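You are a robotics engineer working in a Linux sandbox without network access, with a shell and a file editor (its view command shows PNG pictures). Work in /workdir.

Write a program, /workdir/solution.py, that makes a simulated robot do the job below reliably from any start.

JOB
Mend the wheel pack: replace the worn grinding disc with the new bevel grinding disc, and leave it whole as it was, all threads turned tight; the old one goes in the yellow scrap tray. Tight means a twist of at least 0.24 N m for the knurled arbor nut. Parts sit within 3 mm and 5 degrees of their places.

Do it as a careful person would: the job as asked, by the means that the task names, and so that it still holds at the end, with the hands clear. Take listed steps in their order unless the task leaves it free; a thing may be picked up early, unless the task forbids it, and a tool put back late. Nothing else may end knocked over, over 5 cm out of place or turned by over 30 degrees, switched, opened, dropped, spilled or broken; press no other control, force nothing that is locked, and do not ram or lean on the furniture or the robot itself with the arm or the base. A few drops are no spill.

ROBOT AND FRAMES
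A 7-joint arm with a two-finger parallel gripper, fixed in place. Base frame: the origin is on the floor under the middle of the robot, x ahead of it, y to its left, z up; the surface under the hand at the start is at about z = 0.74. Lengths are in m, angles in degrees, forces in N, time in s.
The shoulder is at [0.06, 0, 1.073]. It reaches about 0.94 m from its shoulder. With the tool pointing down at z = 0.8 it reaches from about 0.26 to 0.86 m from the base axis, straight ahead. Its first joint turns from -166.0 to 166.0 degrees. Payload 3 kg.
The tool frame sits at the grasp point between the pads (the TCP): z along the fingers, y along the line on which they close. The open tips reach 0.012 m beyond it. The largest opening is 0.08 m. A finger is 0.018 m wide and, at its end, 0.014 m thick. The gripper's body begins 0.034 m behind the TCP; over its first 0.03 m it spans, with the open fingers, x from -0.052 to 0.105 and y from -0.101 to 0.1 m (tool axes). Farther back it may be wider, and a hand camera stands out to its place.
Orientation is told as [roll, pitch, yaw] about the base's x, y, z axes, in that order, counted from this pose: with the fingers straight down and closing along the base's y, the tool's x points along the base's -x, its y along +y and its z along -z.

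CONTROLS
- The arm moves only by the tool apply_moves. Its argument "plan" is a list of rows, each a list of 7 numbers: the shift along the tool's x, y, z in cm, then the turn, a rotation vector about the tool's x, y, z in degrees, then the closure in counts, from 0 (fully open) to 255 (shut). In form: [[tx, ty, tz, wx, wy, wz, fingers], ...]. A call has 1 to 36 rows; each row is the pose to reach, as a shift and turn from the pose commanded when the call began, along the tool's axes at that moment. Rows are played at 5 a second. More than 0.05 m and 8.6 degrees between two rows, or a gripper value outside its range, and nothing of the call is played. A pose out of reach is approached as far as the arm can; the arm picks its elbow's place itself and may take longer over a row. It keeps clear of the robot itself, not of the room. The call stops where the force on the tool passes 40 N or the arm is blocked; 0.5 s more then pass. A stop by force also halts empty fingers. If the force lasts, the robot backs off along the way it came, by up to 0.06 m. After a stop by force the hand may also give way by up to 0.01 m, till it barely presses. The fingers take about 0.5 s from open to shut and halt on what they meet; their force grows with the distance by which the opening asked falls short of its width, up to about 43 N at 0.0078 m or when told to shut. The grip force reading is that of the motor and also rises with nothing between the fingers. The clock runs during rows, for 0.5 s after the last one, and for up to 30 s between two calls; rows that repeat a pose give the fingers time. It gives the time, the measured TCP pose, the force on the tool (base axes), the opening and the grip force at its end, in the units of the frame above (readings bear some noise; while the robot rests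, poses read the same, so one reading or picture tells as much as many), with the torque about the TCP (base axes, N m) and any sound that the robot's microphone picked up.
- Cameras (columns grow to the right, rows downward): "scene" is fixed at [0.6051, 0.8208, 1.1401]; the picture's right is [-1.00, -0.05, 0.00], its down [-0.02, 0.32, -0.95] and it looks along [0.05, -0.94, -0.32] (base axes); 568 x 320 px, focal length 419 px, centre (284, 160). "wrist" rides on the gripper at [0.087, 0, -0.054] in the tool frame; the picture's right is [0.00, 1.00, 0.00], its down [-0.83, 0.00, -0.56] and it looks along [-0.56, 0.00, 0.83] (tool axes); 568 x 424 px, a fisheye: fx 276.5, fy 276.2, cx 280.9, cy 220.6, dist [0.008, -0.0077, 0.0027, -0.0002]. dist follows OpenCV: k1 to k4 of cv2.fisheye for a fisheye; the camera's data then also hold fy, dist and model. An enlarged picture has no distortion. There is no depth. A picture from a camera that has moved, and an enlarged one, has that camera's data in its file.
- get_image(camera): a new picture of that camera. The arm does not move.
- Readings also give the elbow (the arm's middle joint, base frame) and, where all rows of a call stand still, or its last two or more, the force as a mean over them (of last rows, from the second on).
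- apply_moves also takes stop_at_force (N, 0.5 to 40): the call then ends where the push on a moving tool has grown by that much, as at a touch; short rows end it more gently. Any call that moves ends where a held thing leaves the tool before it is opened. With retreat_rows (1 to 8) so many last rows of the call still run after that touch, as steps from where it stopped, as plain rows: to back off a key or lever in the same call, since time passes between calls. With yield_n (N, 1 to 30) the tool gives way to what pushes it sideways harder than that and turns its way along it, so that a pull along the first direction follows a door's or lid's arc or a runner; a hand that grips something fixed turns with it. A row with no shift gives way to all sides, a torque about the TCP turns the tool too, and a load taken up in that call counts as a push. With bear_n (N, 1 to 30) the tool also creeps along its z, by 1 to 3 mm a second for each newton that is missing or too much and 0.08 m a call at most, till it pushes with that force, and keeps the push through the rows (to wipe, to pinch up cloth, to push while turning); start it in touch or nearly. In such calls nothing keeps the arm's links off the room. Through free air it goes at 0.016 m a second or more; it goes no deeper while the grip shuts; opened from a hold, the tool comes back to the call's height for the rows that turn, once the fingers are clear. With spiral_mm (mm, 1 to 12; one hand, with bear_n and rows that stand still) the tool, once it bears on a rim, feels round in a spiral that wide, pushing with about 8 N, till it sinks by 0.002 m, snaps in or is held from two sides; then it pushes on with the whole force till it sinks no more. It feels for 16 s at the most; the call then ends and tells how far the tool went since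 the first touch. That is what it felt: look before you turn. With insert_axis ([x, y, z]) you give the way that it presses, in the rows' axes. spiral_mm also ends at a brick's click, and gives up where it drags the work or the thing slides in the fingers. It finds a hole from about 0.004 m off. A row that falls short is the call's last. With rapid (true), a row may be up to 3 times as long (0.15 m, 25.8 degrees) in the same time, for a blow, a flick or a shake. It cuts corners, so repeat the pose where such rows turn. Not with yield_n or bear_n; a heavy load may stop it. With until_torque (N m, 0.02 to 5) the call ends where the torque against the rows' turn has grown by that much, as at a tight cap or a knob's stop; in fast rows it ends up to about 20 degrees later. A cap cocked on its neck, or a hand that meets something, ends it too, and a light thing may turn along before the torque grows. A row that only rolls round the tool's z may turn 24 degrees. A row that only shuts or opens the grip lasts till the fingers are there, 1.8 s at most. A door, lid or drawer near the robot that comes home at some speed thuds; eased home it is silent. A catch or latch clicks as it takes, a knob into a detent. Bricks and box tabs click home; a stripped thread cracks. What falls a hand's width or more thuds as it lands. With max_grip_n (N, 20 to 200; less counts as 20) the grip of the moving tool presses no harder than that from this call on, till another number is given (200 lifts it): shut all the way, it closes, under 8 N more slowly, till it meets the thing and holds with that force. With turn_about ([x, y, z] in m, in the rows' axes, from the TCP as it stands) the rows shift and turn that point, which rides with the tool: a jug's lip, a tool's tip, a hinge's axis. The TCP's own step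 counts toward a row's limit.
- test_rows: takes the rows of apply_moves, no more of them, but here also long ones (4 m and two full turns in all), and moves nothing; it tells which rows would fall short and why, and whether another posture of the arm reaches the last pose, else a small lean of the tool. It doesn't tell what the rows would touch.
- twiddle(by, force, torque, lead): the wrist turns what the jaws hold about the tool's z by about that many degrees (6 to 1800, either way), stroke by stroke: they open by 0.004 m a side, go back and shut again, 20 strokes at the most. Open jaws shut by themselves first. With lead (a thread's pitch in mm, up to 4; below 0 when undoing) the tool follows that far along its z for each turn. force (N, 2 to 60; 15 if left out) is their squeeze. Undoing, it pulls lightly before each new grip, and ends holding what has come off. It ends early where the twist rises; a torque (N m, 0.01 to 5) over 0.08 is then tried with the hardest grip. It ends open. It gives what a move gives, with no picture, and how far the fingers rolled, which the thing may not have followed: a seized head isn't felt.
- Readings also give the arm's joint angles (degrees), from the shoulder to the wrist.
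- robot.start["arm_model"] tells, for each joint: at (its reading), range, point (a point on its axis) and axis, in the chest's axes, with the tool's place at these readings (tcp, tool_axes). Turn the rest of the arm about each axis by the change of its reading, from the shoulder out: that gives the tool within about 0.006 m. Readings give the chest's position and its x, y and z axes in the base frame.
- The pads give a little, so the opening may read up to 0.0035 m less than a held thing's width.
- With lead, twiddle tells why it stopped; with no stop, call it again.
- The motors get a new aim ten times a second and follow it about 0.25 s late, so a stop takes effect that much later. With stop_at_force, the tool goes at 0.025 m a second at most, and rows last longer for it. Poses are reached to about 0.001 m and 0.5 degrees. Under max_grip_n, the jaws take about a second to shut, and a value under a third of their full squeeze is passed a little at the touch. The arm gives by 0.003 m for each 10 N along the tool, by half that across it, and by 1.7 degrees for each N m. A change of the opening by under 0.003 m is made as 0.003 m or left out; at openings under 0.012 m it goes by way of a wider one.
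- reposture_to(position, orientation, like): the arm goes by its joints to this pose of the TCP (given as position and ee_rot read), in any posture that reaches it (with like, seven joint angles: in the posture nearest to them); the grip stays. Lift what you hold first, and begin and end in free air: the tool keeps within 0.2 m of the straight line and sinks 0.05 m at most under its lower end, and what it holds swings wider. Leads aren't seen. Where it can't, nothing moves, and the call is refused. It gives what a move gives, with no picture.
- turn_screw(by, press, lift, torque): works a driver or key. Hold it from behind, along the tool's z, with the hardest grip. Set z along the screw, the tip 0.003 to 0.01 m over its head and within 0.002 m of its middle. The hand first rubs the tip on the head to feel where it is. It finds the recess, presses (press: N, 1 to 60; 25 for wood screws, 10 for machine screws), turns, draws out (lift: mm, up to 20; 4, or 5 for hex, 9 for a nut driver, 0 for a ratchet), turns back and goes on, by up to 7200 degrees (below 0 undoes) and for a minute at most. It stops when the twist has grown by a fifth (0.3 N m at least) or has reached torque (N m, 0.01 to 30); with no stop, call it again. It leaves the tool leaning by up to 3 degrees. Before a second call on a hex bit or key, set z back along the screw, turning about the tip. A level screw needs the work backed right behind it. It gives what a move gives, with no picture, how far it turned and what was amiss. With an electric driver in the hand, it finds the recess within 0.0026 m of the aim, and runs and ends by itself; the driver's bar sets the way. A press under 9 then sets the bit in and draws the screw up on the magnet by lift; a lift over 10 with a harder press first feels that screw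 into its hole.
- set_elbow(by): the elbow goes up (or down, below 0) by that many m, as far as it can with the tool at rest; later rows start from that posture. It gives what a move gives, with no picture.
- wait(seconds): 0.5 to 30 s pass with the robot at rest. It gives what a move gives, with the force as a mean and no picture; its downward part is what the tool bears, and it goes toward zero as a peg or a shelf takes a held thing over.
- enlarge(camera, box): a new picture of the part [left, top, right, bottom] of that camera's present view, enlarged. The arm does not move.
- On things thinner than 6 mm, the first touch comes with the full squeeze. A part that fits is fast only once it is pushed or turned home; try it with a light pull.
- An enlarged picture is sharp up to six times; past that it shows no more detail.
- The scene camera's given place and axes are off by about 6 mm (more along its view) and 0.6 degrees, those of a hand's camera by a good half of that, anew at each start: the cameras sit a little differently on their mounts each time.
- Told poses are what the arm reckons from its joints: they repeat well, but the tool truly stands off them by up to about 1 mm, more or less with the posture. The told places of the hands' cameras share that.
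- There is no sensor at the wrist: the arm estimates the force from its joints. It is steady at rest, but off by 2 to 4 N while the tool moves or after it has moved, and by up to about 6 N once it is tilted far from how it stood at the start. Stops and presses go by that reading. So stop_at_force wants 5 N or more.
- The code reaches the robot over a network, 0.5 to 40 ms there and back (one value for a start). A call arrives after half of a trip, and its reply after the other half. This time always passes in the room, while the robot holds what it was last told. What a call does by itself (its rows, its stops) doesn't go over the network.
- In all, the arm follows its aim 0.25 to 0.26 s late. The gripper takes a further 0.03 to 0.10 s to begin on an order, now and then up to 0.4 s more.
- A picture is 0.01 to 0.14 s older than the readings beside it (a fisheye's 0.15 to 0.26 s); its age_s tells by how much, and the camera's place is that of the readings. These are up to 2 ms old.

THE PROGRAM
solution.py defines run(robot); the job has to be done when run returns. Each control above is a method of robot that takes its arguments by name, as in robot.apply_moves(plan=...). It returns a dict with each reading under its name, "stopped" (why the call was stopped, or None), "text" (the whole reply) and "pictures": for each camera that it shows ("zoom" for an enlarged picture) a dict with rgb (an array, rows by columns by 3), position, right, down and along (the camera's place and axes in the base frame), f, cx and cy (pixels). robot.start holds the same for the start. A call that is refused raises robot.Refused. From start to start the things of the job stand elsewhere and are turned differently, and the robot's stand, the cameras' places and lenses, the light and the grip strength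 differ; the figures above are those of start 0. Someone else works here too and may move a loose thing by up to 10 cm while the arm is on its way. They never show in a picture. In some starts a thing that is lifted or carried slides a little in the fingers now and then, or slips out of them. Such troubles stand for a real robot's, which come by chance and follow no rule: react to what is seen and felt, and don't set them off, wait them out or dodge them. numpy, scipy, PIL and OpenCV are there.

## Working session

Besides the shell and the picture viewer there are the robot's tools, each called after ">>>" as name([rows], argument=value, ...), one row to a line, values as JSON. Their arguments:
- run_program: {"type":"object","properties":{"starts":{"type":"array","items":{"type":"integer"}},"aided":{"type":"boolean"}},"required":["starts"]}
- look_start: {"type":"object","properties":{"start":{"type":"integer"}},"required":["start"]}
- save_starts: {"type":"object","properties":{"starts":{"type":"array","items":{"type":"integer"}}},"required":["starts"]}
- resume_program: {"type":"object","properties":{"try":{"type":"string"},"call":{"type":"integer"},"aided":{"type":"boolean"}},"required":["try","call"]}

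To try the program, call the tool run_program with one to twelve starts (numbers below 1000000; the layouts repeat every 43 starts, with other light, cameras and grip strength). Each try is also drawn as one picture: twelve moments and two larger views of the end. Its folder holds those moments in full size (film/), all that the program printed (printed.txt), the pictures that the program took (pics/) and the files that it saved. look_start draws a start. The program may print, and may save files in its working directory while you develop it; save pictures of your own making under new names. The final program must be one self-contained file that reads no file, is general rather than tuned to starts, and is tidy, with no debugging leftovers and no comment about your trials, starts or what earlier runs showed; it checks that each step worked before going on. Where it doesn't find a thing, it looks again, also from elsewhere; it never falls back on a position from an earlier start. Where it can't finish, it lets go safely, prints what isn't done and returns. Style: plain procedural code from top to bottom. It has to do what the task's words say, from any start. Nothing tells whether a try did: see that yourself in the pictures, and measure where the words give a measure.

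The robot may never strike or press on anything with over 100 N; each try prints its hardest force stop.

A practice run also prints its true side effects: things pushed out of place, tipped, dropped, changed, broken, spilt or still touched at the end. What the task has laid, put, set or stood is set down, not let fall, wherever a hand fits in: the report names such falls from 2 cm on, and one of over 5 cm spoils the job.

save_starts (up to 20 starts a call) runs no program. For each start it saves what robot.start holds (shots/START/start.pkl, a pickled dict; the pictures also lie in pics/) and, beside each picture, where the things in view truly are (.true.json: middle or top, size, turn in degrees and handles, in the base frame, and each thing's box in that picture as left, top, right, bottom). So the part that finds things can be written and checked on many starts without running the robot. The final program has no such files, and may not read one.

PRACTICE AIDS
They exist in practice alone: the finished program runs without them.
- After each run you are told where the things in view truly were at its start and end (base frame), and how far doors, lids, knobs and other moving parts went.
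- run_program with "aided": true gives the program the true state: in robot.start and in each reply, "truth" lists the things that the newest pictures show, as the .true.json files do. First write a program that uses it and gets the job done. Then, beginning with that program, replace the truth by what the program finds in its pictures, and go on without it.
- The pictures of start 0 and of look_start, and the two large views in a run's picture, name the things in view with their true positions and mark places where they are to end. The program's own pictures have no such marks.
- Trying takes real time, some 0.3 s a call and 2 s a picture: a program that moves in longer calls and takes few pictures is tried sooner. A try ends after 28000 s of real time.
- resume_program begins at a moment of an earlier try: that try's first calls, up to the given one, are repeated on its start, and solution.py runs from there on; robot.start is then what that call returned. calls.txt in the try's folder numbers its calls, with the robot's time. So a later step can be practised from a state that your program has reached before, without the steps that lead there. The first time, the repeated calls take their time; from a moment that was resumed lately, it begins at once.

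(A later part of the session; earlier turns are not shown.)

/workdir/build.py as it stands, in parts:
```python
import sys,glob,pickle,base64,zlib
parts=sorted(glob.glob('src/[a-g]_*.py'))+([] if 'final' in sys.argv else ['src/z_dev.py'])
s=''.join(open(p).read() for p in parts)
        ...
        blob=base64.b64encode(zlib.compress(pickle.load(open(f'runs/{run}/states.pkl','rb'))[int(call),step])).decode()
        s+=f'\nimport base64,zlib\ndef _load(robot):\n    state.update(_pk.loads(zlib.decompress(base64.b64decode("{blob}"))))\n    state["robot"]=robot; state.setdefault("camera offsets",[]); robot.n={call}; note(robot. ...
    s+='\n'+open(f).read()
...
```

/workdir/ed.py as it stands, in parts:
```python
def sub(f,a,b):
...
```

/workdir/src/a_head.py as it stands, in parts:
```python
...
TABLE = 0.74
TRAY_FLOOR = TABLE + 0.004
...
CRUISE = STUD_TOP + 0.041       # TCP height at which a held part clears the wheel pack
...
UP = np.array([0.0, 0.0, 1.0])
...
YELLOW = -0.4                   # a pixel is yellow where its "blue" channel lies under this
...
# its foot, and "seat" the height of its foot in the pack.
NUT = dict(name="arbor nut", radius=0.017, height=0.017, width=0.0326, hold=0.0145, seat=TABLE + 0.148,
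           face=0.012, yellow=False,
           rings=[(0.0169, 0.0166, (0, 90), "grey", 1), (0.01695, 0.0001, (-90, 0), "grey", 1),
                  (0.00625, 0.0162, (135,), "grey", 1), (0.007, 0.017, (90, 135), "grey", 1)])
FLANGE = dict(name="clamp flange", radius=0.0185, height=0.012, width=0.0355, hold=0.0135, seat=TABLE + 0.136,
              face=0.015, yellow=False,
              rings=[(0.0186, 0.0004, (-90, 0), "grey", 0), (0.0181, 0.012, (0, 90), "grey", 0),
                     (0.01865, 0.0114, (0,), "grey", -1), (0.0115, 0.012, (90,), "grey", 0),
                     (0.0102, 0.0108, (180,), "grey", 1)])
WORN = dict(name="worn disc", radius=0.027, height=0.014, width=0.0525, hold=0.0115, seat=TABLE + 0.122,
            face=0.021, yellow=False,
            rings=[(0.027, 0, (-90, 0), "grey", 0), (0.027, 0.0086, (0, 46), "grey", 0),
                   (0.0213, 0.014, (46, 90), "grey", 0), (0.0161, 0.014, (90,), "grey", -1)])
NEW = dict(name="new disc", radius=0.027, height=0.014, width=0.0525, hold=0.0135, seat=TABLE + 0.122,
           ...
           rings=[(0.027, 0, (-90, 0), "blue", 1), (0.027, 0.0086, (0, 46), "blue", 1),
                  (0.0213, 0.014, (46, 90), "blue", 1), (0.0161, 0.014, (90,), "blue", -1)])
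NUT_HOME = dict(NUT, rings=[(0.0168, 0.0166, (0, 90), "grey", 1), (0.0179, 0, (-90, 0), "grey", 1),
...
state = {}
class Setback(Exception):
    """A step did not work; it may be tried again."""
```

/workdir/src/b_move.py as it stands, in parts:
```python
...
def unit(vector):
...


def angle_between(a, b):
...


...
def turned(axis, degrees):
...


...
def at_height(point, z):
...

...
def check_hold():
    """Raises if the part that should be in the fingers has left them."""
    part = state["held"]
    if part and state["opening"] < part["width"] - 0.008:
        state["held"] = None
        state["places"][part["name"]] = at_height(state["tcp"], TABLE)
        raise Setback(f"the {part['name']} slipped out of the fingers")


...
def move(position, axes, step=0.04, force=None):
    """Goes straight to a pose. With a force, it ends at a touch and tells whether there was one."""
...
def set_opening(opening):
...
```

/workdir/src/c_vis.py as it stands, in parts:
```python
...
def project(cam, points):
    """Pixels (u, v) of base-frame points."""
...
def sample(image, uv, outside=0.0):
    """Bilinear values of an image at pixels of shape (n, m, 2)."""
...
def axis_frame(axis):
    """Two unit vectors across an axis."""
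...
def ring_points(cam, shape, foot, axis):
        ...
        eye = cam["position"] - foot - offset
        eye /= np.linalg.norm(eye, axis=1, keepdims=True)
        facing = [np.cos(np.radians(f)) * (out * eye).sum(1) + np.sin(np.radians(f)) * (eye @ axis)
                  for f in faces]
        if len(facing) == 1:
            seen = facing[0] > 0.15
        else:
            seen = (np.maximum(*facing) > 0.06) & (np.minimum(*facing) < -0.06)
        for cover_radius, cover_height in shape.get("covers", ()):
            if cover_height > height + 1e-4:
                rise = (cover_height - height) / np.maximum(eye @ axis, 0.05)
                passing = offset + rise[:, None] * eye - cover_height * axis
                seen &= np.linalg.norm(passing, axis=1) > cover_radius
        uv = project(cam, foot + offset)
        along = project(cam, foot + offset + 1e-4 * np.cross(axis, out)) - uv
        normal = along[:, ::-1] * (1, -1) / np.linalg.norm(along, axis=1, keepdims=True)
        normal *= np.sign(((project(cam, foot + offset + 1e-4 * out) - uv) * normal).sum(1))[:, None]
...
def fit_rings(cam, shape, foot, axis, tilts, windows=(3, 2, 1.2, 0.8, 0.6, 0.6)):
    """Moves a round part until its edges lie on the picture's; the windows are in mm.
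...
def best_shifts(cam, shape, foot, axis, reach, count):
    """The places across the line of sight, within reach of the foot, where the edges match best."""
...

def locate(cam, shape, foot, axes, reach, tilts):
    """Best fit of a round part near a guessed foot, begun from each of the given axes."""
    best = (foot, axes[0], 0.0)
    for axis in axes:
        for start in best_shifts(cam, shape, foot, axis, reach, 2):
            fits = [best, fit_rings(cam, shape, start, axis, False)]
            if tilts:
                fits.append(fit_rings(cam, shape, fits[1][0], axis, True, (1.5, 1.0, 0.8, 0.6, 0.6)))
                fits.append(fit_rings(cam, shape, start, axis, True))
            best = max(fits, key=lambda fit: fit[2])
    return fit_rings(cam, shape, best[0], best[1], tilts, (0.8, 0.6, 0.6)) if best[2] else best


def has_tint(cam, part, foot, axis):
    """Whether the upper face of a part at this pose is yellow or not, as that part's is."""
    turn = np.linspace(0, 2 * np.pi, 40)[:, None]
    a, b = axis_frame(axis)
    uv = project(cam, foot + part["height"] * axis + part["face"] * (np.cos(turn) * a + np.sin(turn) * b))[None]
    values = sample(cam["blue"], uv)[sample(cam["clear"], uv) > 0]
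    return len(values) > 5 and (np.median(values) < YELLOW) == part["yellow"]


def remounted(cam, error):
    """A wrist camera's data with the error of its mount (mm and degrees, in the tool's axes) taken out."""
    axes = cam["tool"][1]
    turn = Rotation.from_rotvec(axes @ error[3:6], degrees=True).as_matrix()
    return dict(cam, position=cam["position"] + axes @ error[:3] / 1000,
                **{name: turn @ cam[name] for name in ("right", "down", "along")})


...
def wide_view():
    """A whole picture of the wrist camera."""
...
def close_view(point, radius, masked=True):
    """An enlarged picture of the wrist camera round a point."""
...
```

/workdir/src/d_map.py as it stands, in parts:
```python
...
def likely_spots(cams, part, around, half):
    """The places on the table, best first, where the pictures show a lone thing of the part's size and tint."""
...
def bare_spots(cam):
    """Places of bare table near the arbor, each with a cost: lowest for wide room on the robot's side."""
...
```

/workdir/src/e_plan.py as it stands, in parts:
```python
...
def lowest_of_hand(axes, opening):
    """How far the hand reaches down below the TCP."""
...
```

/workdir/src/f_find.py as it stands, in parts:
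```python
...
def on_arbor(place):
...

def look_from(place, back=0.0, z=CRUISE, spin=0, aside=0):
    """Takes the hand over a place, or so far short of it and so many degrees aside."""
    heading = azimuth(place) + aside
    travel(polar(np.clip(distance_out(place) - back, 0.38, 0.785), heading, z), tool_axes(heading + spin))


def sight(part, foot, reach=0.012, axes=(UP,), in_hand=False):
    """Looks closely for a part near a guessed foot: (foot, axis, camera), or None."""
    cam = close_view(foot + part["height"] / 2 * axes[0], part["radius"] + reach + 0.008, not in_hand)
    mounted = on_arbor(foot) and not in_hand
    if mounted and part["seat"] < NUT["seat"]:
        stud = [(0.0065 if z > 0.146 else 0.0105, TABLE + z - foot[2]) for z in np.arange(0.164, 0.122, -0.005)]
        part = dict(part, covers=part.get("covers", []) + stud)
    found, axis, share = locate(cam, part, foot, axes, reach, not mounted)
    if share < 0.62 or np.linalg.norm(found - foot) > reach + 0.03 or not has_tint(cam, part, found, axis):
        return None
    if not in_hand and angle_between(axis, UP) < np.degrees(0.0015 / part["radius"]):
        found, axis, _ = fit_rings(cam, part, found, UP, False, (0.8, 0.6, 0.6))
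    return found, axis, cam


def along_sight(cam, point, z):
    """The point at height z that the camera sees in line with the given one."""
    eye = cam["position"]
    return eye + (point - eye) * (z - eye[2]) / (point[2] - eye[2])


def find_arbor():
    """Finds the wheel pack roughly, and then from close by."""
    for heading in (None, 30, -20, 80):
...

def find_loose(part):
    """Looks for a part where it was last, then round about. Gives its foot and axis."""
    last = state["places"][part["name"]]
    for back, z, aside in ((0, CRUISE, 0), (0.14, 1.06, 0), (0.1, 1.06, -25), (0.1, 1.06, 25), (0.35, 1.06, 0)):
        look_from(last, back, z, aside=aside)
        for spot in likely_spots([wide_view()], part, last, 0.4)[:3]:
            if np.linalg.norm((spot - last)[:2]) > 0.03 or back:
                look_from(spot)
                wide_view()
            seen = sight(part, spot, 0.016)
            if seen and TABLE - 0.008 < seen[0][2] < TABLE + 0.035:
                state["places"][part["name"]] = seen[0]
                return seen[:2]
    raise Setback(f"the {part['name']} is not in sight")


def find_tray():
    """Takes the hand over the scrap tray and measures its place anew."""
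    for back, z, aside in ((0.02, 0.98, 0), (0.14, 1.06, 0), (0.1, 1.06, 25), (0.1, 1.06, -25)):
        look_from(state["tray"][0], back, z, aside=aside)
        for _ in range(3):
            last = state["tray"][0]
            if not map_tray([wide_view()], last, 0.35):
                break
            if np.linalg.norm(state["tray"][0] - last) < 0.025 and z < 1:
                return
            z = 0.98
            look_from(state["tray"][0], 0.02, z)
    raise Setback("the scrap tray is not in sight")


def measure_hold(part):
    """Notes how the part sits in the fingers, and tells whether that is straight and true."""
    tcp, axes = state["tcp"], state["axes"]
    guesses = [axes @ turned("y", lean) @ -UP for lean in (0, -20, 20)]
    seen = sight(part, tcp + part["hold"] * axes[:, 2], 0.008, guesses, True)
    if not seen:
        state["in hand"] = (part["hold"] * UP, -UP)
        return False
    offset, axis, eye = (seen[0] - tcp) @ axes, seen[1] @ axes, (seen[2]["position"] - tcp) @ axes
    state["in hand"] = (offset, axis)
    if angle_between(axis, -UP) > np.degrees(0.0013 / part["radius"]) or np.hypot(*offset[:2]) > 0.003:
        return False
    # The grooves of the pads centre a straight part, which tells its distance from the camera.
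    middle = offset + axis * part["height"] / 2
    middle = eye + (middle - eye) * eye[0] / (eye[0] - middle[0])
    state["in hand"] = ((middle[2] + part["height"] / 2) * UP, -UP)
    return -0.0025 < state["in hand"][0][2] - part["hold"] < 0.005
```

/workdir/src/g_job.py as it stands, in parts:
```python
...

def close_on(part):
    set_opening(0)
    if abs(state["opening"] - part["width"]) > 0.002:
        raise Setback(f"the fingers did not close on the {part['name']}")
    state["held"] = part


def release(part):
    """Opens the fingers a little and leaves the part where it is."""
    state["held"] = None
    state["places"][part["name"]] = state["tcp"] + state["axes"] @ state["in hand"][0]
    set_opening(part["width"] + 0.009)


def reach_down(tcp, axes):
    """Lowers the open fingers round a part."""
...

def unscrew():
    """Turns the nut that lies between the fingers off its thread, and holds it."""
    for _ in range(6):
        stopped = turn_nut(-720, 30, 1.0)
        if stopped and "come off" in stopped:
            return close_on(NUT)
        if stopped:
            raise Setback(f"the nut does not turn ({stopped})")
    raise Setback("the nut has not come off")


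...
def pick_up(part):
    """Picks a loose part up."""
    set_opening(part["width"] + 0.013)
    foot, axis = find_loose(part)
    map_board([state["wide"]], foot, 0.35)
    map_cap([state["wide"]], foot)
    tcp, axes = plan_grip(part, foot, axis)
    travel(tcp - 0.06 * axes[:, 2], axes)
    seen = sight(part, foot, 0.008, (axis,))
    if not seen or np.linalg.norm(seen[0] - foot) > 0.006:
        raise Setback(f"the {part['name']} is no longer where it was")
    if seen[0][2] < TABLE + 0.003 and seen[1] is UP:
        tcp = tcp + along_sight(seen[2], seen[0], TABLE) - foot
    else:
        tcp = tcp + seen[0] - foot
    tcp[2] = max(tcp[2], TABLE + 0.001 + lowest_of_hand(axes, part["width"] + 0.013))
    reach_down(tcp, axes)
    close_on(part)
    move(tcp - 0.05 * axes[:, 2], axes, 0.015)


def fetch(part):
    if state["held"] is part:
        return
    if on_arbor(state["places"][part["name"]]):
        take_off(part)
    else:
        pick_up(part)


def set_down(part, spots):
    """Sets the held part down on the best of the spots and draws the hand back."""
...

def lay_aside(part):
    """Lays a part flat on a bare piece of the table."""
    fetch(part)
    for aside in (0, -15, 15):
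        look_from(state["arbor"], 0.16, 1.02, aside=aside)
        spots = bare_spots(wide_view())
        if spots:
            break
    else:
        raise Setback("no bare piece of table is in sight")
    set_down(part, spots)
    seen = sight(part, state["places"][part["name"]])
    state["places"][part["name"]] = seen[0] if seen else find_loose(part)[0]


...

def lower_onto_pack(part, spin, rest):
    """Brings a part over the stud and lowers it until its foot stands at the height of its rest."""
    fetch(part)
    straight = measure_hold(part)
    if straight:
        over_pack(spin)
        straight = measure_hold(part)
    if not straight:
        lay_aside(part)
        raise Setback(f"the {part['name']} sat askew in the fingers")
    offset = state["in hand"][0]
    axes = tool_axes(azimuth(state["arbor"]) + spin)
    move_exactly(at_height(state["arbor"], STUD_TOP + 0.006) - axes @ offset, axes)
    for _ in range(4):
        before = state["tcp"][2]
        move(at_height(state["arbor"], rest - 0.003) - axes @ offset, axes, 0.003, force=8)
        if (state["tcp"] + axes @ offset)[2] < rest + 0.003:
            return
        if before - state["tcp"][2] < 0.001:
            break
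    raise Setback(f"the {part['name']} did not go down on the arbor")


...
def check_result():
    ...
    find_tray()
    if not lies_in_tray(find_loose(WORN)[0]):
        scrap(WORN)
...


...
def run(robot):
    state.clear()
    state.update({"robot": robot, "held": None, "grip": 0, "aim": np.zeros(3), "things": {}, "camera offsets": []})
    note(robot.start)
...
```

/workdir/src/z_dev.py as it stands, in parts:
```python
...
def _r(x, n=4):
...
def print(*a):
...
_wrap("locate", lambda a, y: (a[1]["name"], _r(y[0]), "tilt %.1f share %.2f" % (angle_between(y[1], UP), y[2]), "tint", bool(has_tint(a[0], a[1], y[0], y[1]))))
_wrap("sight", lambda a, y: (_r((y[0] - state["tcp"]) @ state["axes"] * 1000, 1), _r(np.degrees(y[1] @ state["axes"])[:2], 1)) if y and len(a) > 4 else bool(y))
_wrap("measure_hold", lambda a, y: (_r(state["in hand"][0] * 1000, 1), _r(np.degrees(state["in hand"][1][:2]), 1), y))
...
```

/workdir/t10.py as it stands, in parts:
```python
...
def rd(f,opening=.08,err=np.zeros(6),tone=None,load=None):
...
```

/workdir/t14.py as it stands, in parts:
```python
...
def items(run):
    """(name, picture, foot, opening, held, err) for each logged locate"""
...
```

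```bash
cd /workdir && python - <<'E'
from ed import sub
sub('a_head.py','''width=0.0326, hold=0.0145''','''width=0.0331, hold=0.0145''')
sub('a_head.py','''(0.007, 0.017, (90, 135), "grey", 1)])''','''(0.007, 0.017, (90, 135), "grey", 1),
                  (0.00625, 0.0014, (-135,), "grey", 1), (0.0076, 0, (-135, -90), "grey", 1)])''')
sub('a_head.py','''(0.0102, 0.0108, (180,), "grey", 1)])''','''(0.0102, 0.0108, (180,), "grey", 1), (0.0115, 0, (-90,), "grey", 0),
                     (0.0102, 0.0012, (-180,), "grey", 1)])''')
sub('a_head.py','''(0.0161, 0.014, (90,), "grey", -1)])''','''(0.0161, 0.014, (90,), "grey", -1),
                   (0.0161, 0, (-90,), "grey", -1)])''')
sub('a_head.py','''(0.0161, 0.014, (90,), "blue", -1)])''','''(0.0161, 0.014, (90,), "blue", -1),
                  (0.0161, 0, (-90,), "blue", -1)])''')
s=open('src/a_head.py').read().replace('width=0.0525','width=0.0528'); open('src/a_head.py','w').write(s)
sub('c_vis.py','''        for cover_radius, cover_height in''','''        if radius < 0.7 * shape["radius"]:
            seen &= np.sign(sum(faces)) * (eye @ axis) > 0.1
        for cover_radius, cover_height in''')
sub('c_vis.py','''def locate(cam, shape, foot, axes, reach, tilts):
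    """Best fit of a round part near a guessed foot, begun from each of the given axes."""
    best = (foot, axes[0], 0.0)
    for axis in axes:
        for start in best_shifts(cam, shape, foot, axis, reach, 2):
''','''def locate(cam, shape, middle, axes, reach, tilts):
    """Best fit of a round part near a guessed middle, begun from the given axes until one fits very well."""
    best = (middle, axes[0], 0.0)
    for axis in axes:
        if best[2] > 0.9:
            break
        for start in best_shifts(cam, shape, middle - shape["height"] / 2 * axis, axis, reach, 2):
''')
s=open('src/c_vis.py').read()
a=s.index('def has_tint'); b=s.index('def remounted')
s=s[:a]+'''def circle_in(cam, middle, axis, radius):
    """The pixels of a circle."""
    turn = np.linspace(0, 2 * np.pi, 90)[None, :, None]
    a, b = axis_frame(axis)
    return project(cam, middle + radius * (np.cos(turn) * a + np.sin(turn) * b))


def has_tint(cam, part, foot, axis):
    """Whether a thing at this pose is yellow or not, as that part is."""
    uv = circle_in(cam, foot + part["height"] / 2 * axis, axis, part["face"])
    values = sample(cam["blue"], uv)[sample(cam["clear"], uv) > 0]
    return len(values) > 10 and (np.median(values) < YELLOW) == part["yellow"]


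def nut_reversed(cam, foot, axis):
    """Whether the nut is seen to lie the other way round: its bore has the wider chamfer on the underside."""
    facing = unit(cam["position"] - foot) @ axis
    face = foot + NUT["height"] * axis * (facing > 0)
    inner, middle, outer = (sample(cam["grey"], circle_in(cam, face, axis, r)) for r in (0.00675, 0.0073, 0.00785))
    underside = np.median(np.abs(outer - middle)) > np.median(np.abs(middle - inner))
    return abs(facing) > 0.5 and underside == (facing > 0)


'''+s[b:]
open('src/c_vis.py','w').write(s)

s=open('src/f_find.py').read()
a=s.index('def sight'); b=s.index('def along_sight')
s=s[:a]+'''def sight(part, foot, reach=0.012, axes=(UP,), in_hand=False):
    """Looks closely for a part near a guessed foot and the likeliest axis first: (foot, axis, camera), or None."""
    middle = middle_of(part, foot, axes[0])
    cam = close_view(middle, part["radius"] + reach + 0.008, not in_hand)
    mounted = on_arbor(foot) and not in_hand
    if mounted and part["seat"] < NUT["seat"]:
        stud = [(0.0065 if z > 0.146 else 0.0105, TABLE + z - foot[2]) for z in np.arange(0.164, 0.122, -0.005)]
        part = dict(part, covers=part.get("covers", []) + stud)
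    foot, axis, share = locate(cam, part, middle, axes, reach, not mounted)
    if share < 0.62 or np.linalg.norm(foot - middle) > reach + 0.04 or not has_tint(cam, part, foot, axis):
        return None
    # The flange is alike on both sides, and a part on its edge shows too little to overrule the guess.
    if part is FLANGE and axis[2] < -0.6 or abs(axis[2]) < 0.6 and axis @ axes[0] < -0.8:
        foot, axis = foot + part["height"] * axis, -axis
    if part is NUT and not mounted and nut_reversed(cam, foot, axis):
        foot, axis = foot + part["height"] * axis, -axis
    flat = np.sign(axis[2]) * UP
    if not in_hand and angle_between(axis, flat) < np.degrees(0.0015 / part["radius"]):
        foot, axis, _ = fit_rings(cam, part, foot, flat, False, (0.8, 0.6, 0.6))
    return foot, axis, cam


'''+s[b:]
s=s.replace('''def look_from(''','''def middle_of(part, foot, axis):
    return foot + part["height"] / 2 * axis


def look_from(''',1)
a=s.index('def find_loose'); b=s.index('def find_tray')
s=s[:a]+'''def find_loose(part):
    """Looks for a part where it was last, then round about, whichever way it lies. Gives its foot and axis."""
    last, expected = state["places"][part["name"]], state["lies"].get(part["name"], UP)
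    axes = [expected, UP, -UP] + [turned("z", heading)[0] for heading in range(0, 360, 30)]
    for back, z, aside in ((0, CRUISE, 0), (0.14, 1.06, 0), (0.1, 1.06, -25), (0.1, 1.06, 25), (0.35, 1.06, 0)):
        look_from(last, back, z, aside=aside)
        for spot in likely_spots([wide_view()], part, last, 0.4)[:3]:
            if np.linalg.norm((spot - last)[:2]) > 0.03 or back:
                look_from(spot)
                wide_view()
            seen = sight(part, spot + part["height"] / 2 * (UP - expected), 0.016, axes)
            if seen and TABLE < middle_of(part, *seen[:2])[2] < TABLE + 0.05:
                state["places"][part["name"]], state["lies"][part["name"]] = seen[:2]
                return seen[:2]
    raise Setback(f"the {part['name']} is not in sight")


'''+s[b:]
a=s.index('def measure_hold')
s=s[:a]+'''def measure_hold(part):
    """Notes how the part sits in the fingers, and tells whether that is straight and true."""
    tcp, axes = state["tcp"], state["axes"]
    offset, axis = state["in hand"]
    if angle_between(axis, -UP) > 45:
        return False
    seen = sight(part, tcp + axes @ offset, 0.008, [axes @ turned("y", lean) @ axis for lean in (0, -20, 20)], True)
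    if not seen:
        return False
    offset, axis, eye = (seen[0] - tcp) @ axes, seen[1] @ axes, (seen[2]["position"] - tcp) @ axes
    state["in hand"] = (offset, axis)
    if angle_between(axis, -UP) > np.degrees(0.0013 / part["radius"]) or np.hypot(*offset[:2]) > 0.003:
        return False
    # The grooves of the pads centre a straight part, which tells its distance from the camera.
    middle = middle_of(part, offset, axis)
    middle = eye + (middle - eye) * eye[0] / (eye[0] - middle[0])
    state["in hand"] = ((middle[2] + part["height"] / 2) * UP, -UP)
    return -0.0025 < state["in hand"][0][2] - part["hold"] < 0.005

'''
open('src/f_find.py','w').write(s)

sub('g_job.py','''def close_on(part):
    set_opening(0)
    if abs(state["opening"] - part["width"]) > 0.002:
        raise Setback(f"the fingers did not close on the {part['name']}")
    state["held"] = part
''','''def close_on(part, foot, axis):
    """Grips a part that lies at the given pose."""
    set_opening(0)
    if abs(state["opening"] - part["width"]) > 0.0016:
        raise Setback(f"the fingers did not close on the {part['name']}")
    state["held"] = part
    state["in hand"] = ((foot - state["tcp"]) @ state["axes"] * (1, 0, 1), axis @ state["axes"])
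''')
sub('g_job.py','''    state["places"][part["name"]] = state["tcp"] + state["axes"] @ state["in hand"][0]
''','''    foot, axis = (state["axes"] @ vector for vector in state["in hand"])
    state["places"][part["name"]] = state["tcp"] + foot
    state["lies"][part["name"]] = unit(at_height(axis, 0)) if abs(axis[2]) < 0.5 else np.sign(axis[2]) * UP
''')
sub('g_job.py','''            return close_on(NUT)
''','''            return
''')
sub('g_job.py','''        unscrew()
    else:
        close_on(part)
''','''        unscrew()
    close_on(part, state["tcp"] - part["hold"] * UP, UP)
''')
s=open('src/g_job.py').read()
a=s.index('''    seen = sight(part, foot, 0.008, (axis,))'''); b=s.index('def fetch')
s=s[:a]+'''    seen = sight(part, foot, 0.008, (axis,))
    before, middle = middle_of(part, foot, axis), seen and middle_of(part, *seen[:2])
    if not seen or np.linalg.norm(middle - before) > 0.007:
        raise Setback(f"the {part['name']} is no longer where it was")
    if abs(seen[1][2]) == 1 and middle[2] < TABLE + 0.003 + part["height"] / 2:
        middle = along_sight(seen[2], middle, TABLE + part["height"] / 2)
    tcp = tcp + middle - before
    tcp[2] = max(tcp[2], TABLE + 0.0005 + lowest_of_hand(axes, part["width"] + 0.013))
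    reach_down(tcp, axes)
    close_on(part, foot + middle - before, axis)
    move(tcp - 0.05 * axes[:, 2], axes, 0.015)


'''+s[b:]
a=s.index('def lay_aside'); b=s.index('def lower_onto_pack')
s=s[:a]+'''def find_room():
    """Looks for bare pieces of the table."""
    for z, aside in ((CRUISE, 0), (1.02, 0), (1.02, -15), (1.02, 15)):
        look_from(state["arbor"], 0.18, z, aside=aside)
        spots = bare_spots(wide_view())
        if spots:
            return spots
    raise Setback("no bare piece of table is in sight")


def lay_aside(part):
    """Lays a part on a bare piece of the table, and takes it anew until it lies right side up."""
    for _ in range(4):
        fetch(part)
        set_down(part, find_room())
        if state["lies"][part["name"]][2] > 0.9:
            seen = sight(part, at_height(state["places"][part["name"]], TABLE)) or find_loose(part)
            state["places"][part["name"]], state["lies"][part["name"]] = seen[:2]
            if seen[1][2] > 0.9:
                return
    raise Setback(f"the {part['name']} does not lie right side up")


def lies_in_tray(part, foot, axis):
    middle, turn = state["tray"]
    return np.all(np.abs((middle_of(part, foot, axis) - middle) @ turn) < (0.06, 0.05, 0.032))


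def scrap(part):
    """Lays a part in the scrap tray."""
    fetch(part)
    if angle_between(state["in hand"][1], -UP) > 45:
        lay_aside(part)
        fetch(part)
    find_tray()
    middle, turn = state["tray"]
    set_down(part, [(40 * np.hypot(x, y), middle + turn @ (x, y, 0))
                    for x in np.linspace(-0.033, 0.033, 7) for y in np.linspace(-0.023, 0.023, 5)])
    seen = sight(part, at_height(state["places"][part["name"]], TRAY_FLOOR)) or find_loose(part)
    if not lies_in_tray(part, *seen[:2]):
        raise Setback(f"the {part['name']} does not lie in the tray")


'''+s[b:]
s=s.replace('''    close_on(NUT)
    state["held"] = None
''','''    close_on(NUT, at_height(state["arbor"], NUT["seat"]), UP)
    state["held"] = None
''').replace('lies_in_tray(find_loose(WORN)[0])','lies_in_tray(WORN, *find_loose(WORN))').replace('"things": {}, "camera','"things": {}, "lies": {},\n                  "camera')
open('src/g_job.py','w').write(s)
sub('b_move.py','''        state["places"][part["name"]] = at_height(state["tcp"], TABLE)
''','''        state["places"][part["name"]], state["lies"][part["name"]] = at_height(state["tcp"], TABLE), UP
''')
sub('z_dev.py','''bool(y))''','''(_r(y[1], 2) if y and y[1][2] < .99 else True if y else "none"))''')
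s=open('build.py').read().replace('state.setdefault("camera offsets",[]);','state.setdefault("camera offsets",[]); state.setdefault("lies",{});'); open('build.py','w').write(s)
E
cat > t22.py <<'E'
exec(open('t14.py').read().split("if __name__")[0])
R={}
for run in sorted(glob.glob('runs/017_*'))+['runs/016_start0','runs/014_start30']:
    run=run[5:]
    for i in items(run):
        if not(i['err'].any() and i['name']=='arbor nut' and (i['held'] or i['foot'][2]<.76) and i['tilt']<5 and i['share']>.7): continue
        inv=run=='017_start1' and int(i['f'][-12:-9])>80
        c=rd(i['f'],i['o'],i['err']); f,a,sh=locate(c,NUT,i['foot']+.0085*UP,[UP,-UP],.004,True)
        if a[2]<0: f=f+.017*a; a=-a; fl='-'
        else: fl='+'
        inner, middle, outer = (sample(c["grey"], circle_in(c, f+.017*a, a, r)) for r in (0.00675, 0.0073, 0.00785))
        R.setdefault(inv,[]).append('%s%.0f:%.0f/%.0f%s'%(fl,sh*100,100*np.median(abs(outer-middle)),100*np.median(abs(middle-inner)),'' if nut_reversed(c,f,a)==inv else '!!!'))
for k in R: print(k,' '.join(R[k]))
E
python t22.py
```

```text
False +83:2/12 +96:1/24 +99:2/25 +95:2/21 +75:1/11 +94:2/23 +100:2/20 +96:3/22 +97:2/22 +96:2/22 +100:2/25 +92:2/27 +96:1/22 +95:1/26 +76:1/12 +93:1/27 +96:1/18 +93:2/24 +100:2/27 +96:2/25 +76:1/16 +97:2/21 +99:2/18 +100:3/31 +100:3/35 +100:2/29 +100:2/32 +100:2/32 +99:2/25 +94:2/17 +75:2/10 +93:1/17 +100:3/21 +87:2/32 +96:2/22 +94:2/20 +94:2/20 +100:2/22 +80:2/24 +80:2/25 +81:2/26 +81:2/26 +80:2/23 +80:2/24 +80:2/23 +96:2/23 +96:2/23 +99:2/22 +97:2/19 +77:2/11 +98:2/19 +96:3/17 -81:3/5 +96:2/21 +93:1/18 +79:2/11 +95:1/26 +100:2/17 +100:2/22 +95:1/22 +79:1/7 +96:1/23 +100:2/17 -73:2/4 +100:1/22 +97:2/21 +80:2/8 +97:1/22 +100:2/18 -76:2/3 +99:1/21 +98:1/24 +81:2/9 +95:1/23 +100:2/16 +88:1/29 +100:2/22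 +96:1/21
True +76:3/5!!! +89:12/6 +91:21/14 +97:9/8 +80:3/4!!! +94:9/6 -100:25/7 -100:39/12
```

```bash
cd /workdir && wc -l src/*.py && cat src/a_head.py src/b_move.py
```

```text
   63 src/a_head.py
  158 src/b_move.py
  269 src/c_vis.py
  123 src/d_map.py
  229 src/e_plan.py
  187 src/f_find.py
  282 src/g_job.py
   64 src/z_dev.py
 1375 total
"""Mends the wheel pack: nut and flange off, worn disc into the scrap tray, new disc on, flange and nut back."""

import cv2
import numpy as np
from scipy import ndimage, optimize
from scipy.spatial.transform import Rotation

TABLE = 0.74
TRAY_FLOOR = TABLE + 0.004
STUD_TOP = TABLE + 0.164
CRUISE = STUD_TOP + 0.041       # TCP height at which a held part clears the wheel pack
PITCH = 1.75                    # of the stud's thread, in mm
TIGHT = 0.24                    # N m
SHOULDER = np.array([0.06, 0.0, 1.073])
UPPER_ARM, FOREARM = 0.327, 0.393
STRETCH = 0.714                 # farthest distance of the wrist from the shoulder
CAMERA = np.array([0.0866, 0.0, -0.0535])       # the wrist camera's place in the tool's axes
MID_SPIN = 45                   # yaw, counted from straight outward, at the middle of the last joint's range
UP = np.array([0.0, 0.0, 1.0])
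DOWNWARD = np.diag([-1.0, 1.0, -1.0])
CELL = 0.002                    # grid of the views from above
SHUT = 255
YELLOW = -0.4                   # a pixel is yellow where its "blue" channel lies under this

# A round part is seen by its circular edges. A ring is (radius, height over the part's foot, slopes of
# the normals of the faces that meet there, picture channel, sign of its outward step or 0 for either).
# "face" is a radius on its upper face, "width" the opening that holds it, "hold" the TCP's height over
# its foot, and "seat" the height of its foot in the pack.
NUT = dict(name="arbor nut", radius=0.017, height=0.017, width=0.0331, hold=0.0145, seat=TABLE + 0.148,
           face=0.012, yellow=False,
           rings=[(0.0169, 0.0166, (0, 90), "grey", 1), (0.01695, 0.0001, (-90, 0), "grey", 1),
                  (0.00625, 0.0162, (135,), "grey", 1), (0.007, 0.017, (90, 135), "grey", 1),
                  (0.00625, 0.0014, (-135,), "grey", 1), (0.0076, 0, (-135, -90), "grey", 1)])
FLANGE = dict(name="clamp flange", radius=0.0185, height=0.012, width=0.0355, hold=0.0135, seat=TABLE + 0.136,
              face=0.015, yellow=False,
              rings=[(0.0186, 0.0004, (-90, 0), "grey", 0), (0.0181, 0.012, (0, 90), "grey", 0),
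                     (0.01865, 0.0114, (0,), "grey", -1), (0.0115, 0.012, (90,), "grey", 0),
                     (0.0102, 0.0108, (180,), "grey", 1), (0.0115, 0, (-90,), "grey", 0),
                     (0.0102, 0.0012, (-180,), "grey", 1)])
WORN = dict(name="worn disc", radius=0.027, height=0.014, width=0.0528, hold=0.0115, seat=TABLE + 0.122,
            face=0.021, yellow=False,
            rings=[(0.027, 0, (-90, 0), "grey", 0), (0.027, 0.0086, (0, 46), "grey", 0),
                   (0.0213, 0.014, (46, 90), "grey", 0), (0.0161, 0.014, (90,), "grey", -1),
                   (0.0161, 0, (-90,), "grey", -1)])
NEW = dict(name="new disc", radius=0.027, height=0.014, width=0.0528, hold=0.0135, seat=TABLE + 0.122,
           face=0.021, yellow=True,
           rings=[(0.027, 0, (-90, 0), "blue", 1), (0.027, 0.0086, (0, 46), "blue", 1),
                  (0.0213, 0.014, (46, 90), "blue", 1), (0.0161, 0.014, (90,), "blue", -1),
                  (0.0161, 0, (-90,), "blue", -1)])
NUT_HOME = dict(NUT, rings=[(0.0168, 0.0166, (0, 90), "grey", 1), (0.0179, 0, (-90, 0), "grey", 1),
                            (0.00514, 0.016, (90,), "grey", -1)])
SPACER = dict(name="purple spacer", radius=0.028, height=0.018, seat=TABLE + 0.104,
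              face=0.014, yellow=False, covers=[(0.017, h) for h in (0.004, 0.009, 0.018)],
              rings=[(0.02815, -0.0005, (0, 90), "red", -1), (0.0283, -0.0037, (-35, 0), "red", -1),
                     (0.02325, 0, (90,), "red", 1), (0.0159, 0.018, (0, 90), "blue", -1)])

state = {}


class Setback(Exception):
    """A step did not work; it may be tried again."""


# ---------------------------------------------------------------- moving

def unit(vector):
    return vector / np.linalg.norm(vector)


def angle_between(a, b):
    return np.degrees(np.arccos(np.clip(a @ b, -1, 1)))


def swing(a, b):
    """The shortest rotation that takes the unit vector a to b."""
    across = np.cross(a, b)
    return Rotation.from_rotvec(across / (np.linalg.norm(across) + 1e-12) * np.radians(angle_between(a, b))).as_matrix()


def turned(axis, degrees):
    return Rotation.from_euler(axis, degrees, degrees=True).as_matrix()


def azimuth(point):
    return np.degrees(np.arctan2(point[1], point[0] - SHOULDER[0]))


def distance_out(point):
    return np.hypot(point[1], point[0] - SHOULDER[0])


def polar(distance, degrees, z):
    return np.array([SHOULDER[0] + distance * np.cos(np.radians(degrees)), distance * np.sin(np.radians(degrees)), z])


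def at_height(point, z):
    return np.array([point[0], point[1], z])


def tool_axes(yaw, pointing=-UP):
    return swing(-UP, pointing) @ turned("z", yaw) @ DOWNWARD


def yaw_of(axes, near):
    """The tool's yaw, counted within half a turn of a given one."""
    spin = tool_axes(0, axes[:, 2]).T @ axes
    return near + (-np.degrees(np.arctan2(spin[1, 0], spin[0, 0])) - near + 180) % 360 - 180


def note(reply):
    """Keeps the readings of a reply."""
    state["tcp"] = np.array(reply["position"])
    state["axes"] = Rotation.from_euler("xyz", reply["ee_rot"], degrees=True).as_matrix() @ DOWNWARD
    state["joints"] = reply["joint angles"]
    state["elbow"] = np.array(reply["elbow"])
    state["opening"] = reply["opening"]
    state["twist"] = reply["ft_torque"][2]
    return reply


def check_hold():
    """Raises if the part that should be in the fingers has left them."""
    part = state["held"]
    if part and state["opening"] < part["width"] - 0.008:
        state["held"] = None
        state["places"][part["name"]], state["lies"][part["name"]] = at_height(state["tcp"], TABLE), UP
        raise Setback(f"the {part['name']} slipped out of the fingers")


def path_to(position, axes, step):
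    """The poses on a straight way from the tool's pose to another, turning within the last joint's range."""
    start, first = state["tcp"], state["axes"]
    yaw = yaw_of(first, azimuth(start) - state["joints"][6])
    spin = 0 if axes is first else yaw_of(axes, azimuth(position) + MID_SPIN) - yaw
    turn = abs(spin) + 1.5 * angle_between(first[:, 2], axes[:, 2])
    count = int(max(np.linalg.norm(position - start) / step, turn / 7.5)) + 1
    return [(start + share * (position - start),
             tool_axes(yaw + share * spin, unit(first[:, 2] + share * (axes[:, 2] - first[:, 2]))))
            for share in np.arange(1, count + 1) / count]


def rows_for(path):
    # Rows count from the pose last commanded, round which the readings scatter a little.
    near = np.linalg.norm(state["aim"] - state["tcp"]) < 0.0015
    base = (state["aim"] + state["tcp"]) / 2 if near else state["tcp"]
    return [[*(100 * (position - base) @ state["axes"]).tolist(),
             *Rotation.from_matrix(state["axes"].T @ axes).as_rotvec(degrees=True).tolist(), state["grip"]]
            for position, axes in path]


def within_reach(position, axes):
    """Whether the arm can come down to a pose from above it."""
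    path = path_to(at_height(position, max(CRUISE, state["tcp"][2])), axes, 0.04)[::-4][::-1]
    path += [(at_height(position, z), axes) for z in np.linspace(CRUISE, position[2], 4)]
    return "would fall short" not in state["robot"].test_rows(plan=rows_for(path))


def move(position, axes, step=0.04, force=None):
    """Goes straight to a pose. With a force, it ends at a touch and tells whether there was one."""
    path = path_to(position, axes, step)
    options = {"stop_at_force": force} if force else {}
    for done in range(0, len(path), 22):
        plan = rows_for(path[done:done + 22])
        state["aim"] = path[done + len(plan) - 1][0]
        stopped = note(state["robot"].apply_moves(plan=plan, **options))["stopped"]
        check_hold()
        if stopped and force:
            return True
        if stopped or np.linalg.norm(state["aim"] - state["tcp"]) > 0.008:
            raise Setback(f"a move was cut short ({stopped or 'out of reach'})")
    return False


def move_exactly(position, axes):
    """Goes to a pose and takes out what the first move left of the error."""
    move(position, axes, 0.02)
    if np.linalg.norm(state["tcp"] - position) > 0.0007 or angle_between(state["axes"][:, 2], axes[:, 2]) > 0.4:
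        move(position, axes)


def raise_elbow():
    """Brings the elbow back above the arm where turning the hand has swung it aside."""
    left = unit(np.cross(UP, state["tcp"] - SHOULDER))
    if abs((state["elbow"] - SHOULDER) @ left) > 0.05:
        note(state["robot"].set_elbow(by=0.3))
        check_hold()


def untangle():
    """Takes the arm back to its plain posture, high above the table, if it has wound itself up."""
    if abs(state["joints"][2]) > 70 or abs(state["joints"][4]) > 100:
        heading = azimuth(state["tcp"])
        move(at_height(state["tcp"], 1.04), state["axes"])
        state["aim"] = polar(0.45, heading, 1.06)
        note(state["robot"].reposture_to(position=state["aim"].tolist(), orientation=[0, 0, heading],
                                         like=[heading, -15, 0, 135, 0, 60, 0]))
        check_hold()


def travel(position, axes):
    """Goes to a pose by way of the free air above the things on the table."""
    if state["tcp"][2] < CRUISE - 0.005:
        move(at_height(state["tcp"], CRUISE), state["axes"], 0.03)
    untangle()
    above = at_height(position, max(position[2], CRUISE))
    if np.linalg.norm(above - state["tcp"]) > 0.002 or np.abs(axes - state["axes"]).max() > 0.02:
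        move(above, axes)
    raise_elbow()
    if position[2] < CRUISE:
        move(position, axes, 0.03)


def counts(opening):
    return int(np.clip(SHUT * (1 - opening / 0.08), 0, SHUT))


def set_opening(opening):
    state["grip"] = counts(opening)
    note(state["robot"].apply_moves(plan=[[0, 0, 0, 0, 0, 0, state["grip"]]]))
```

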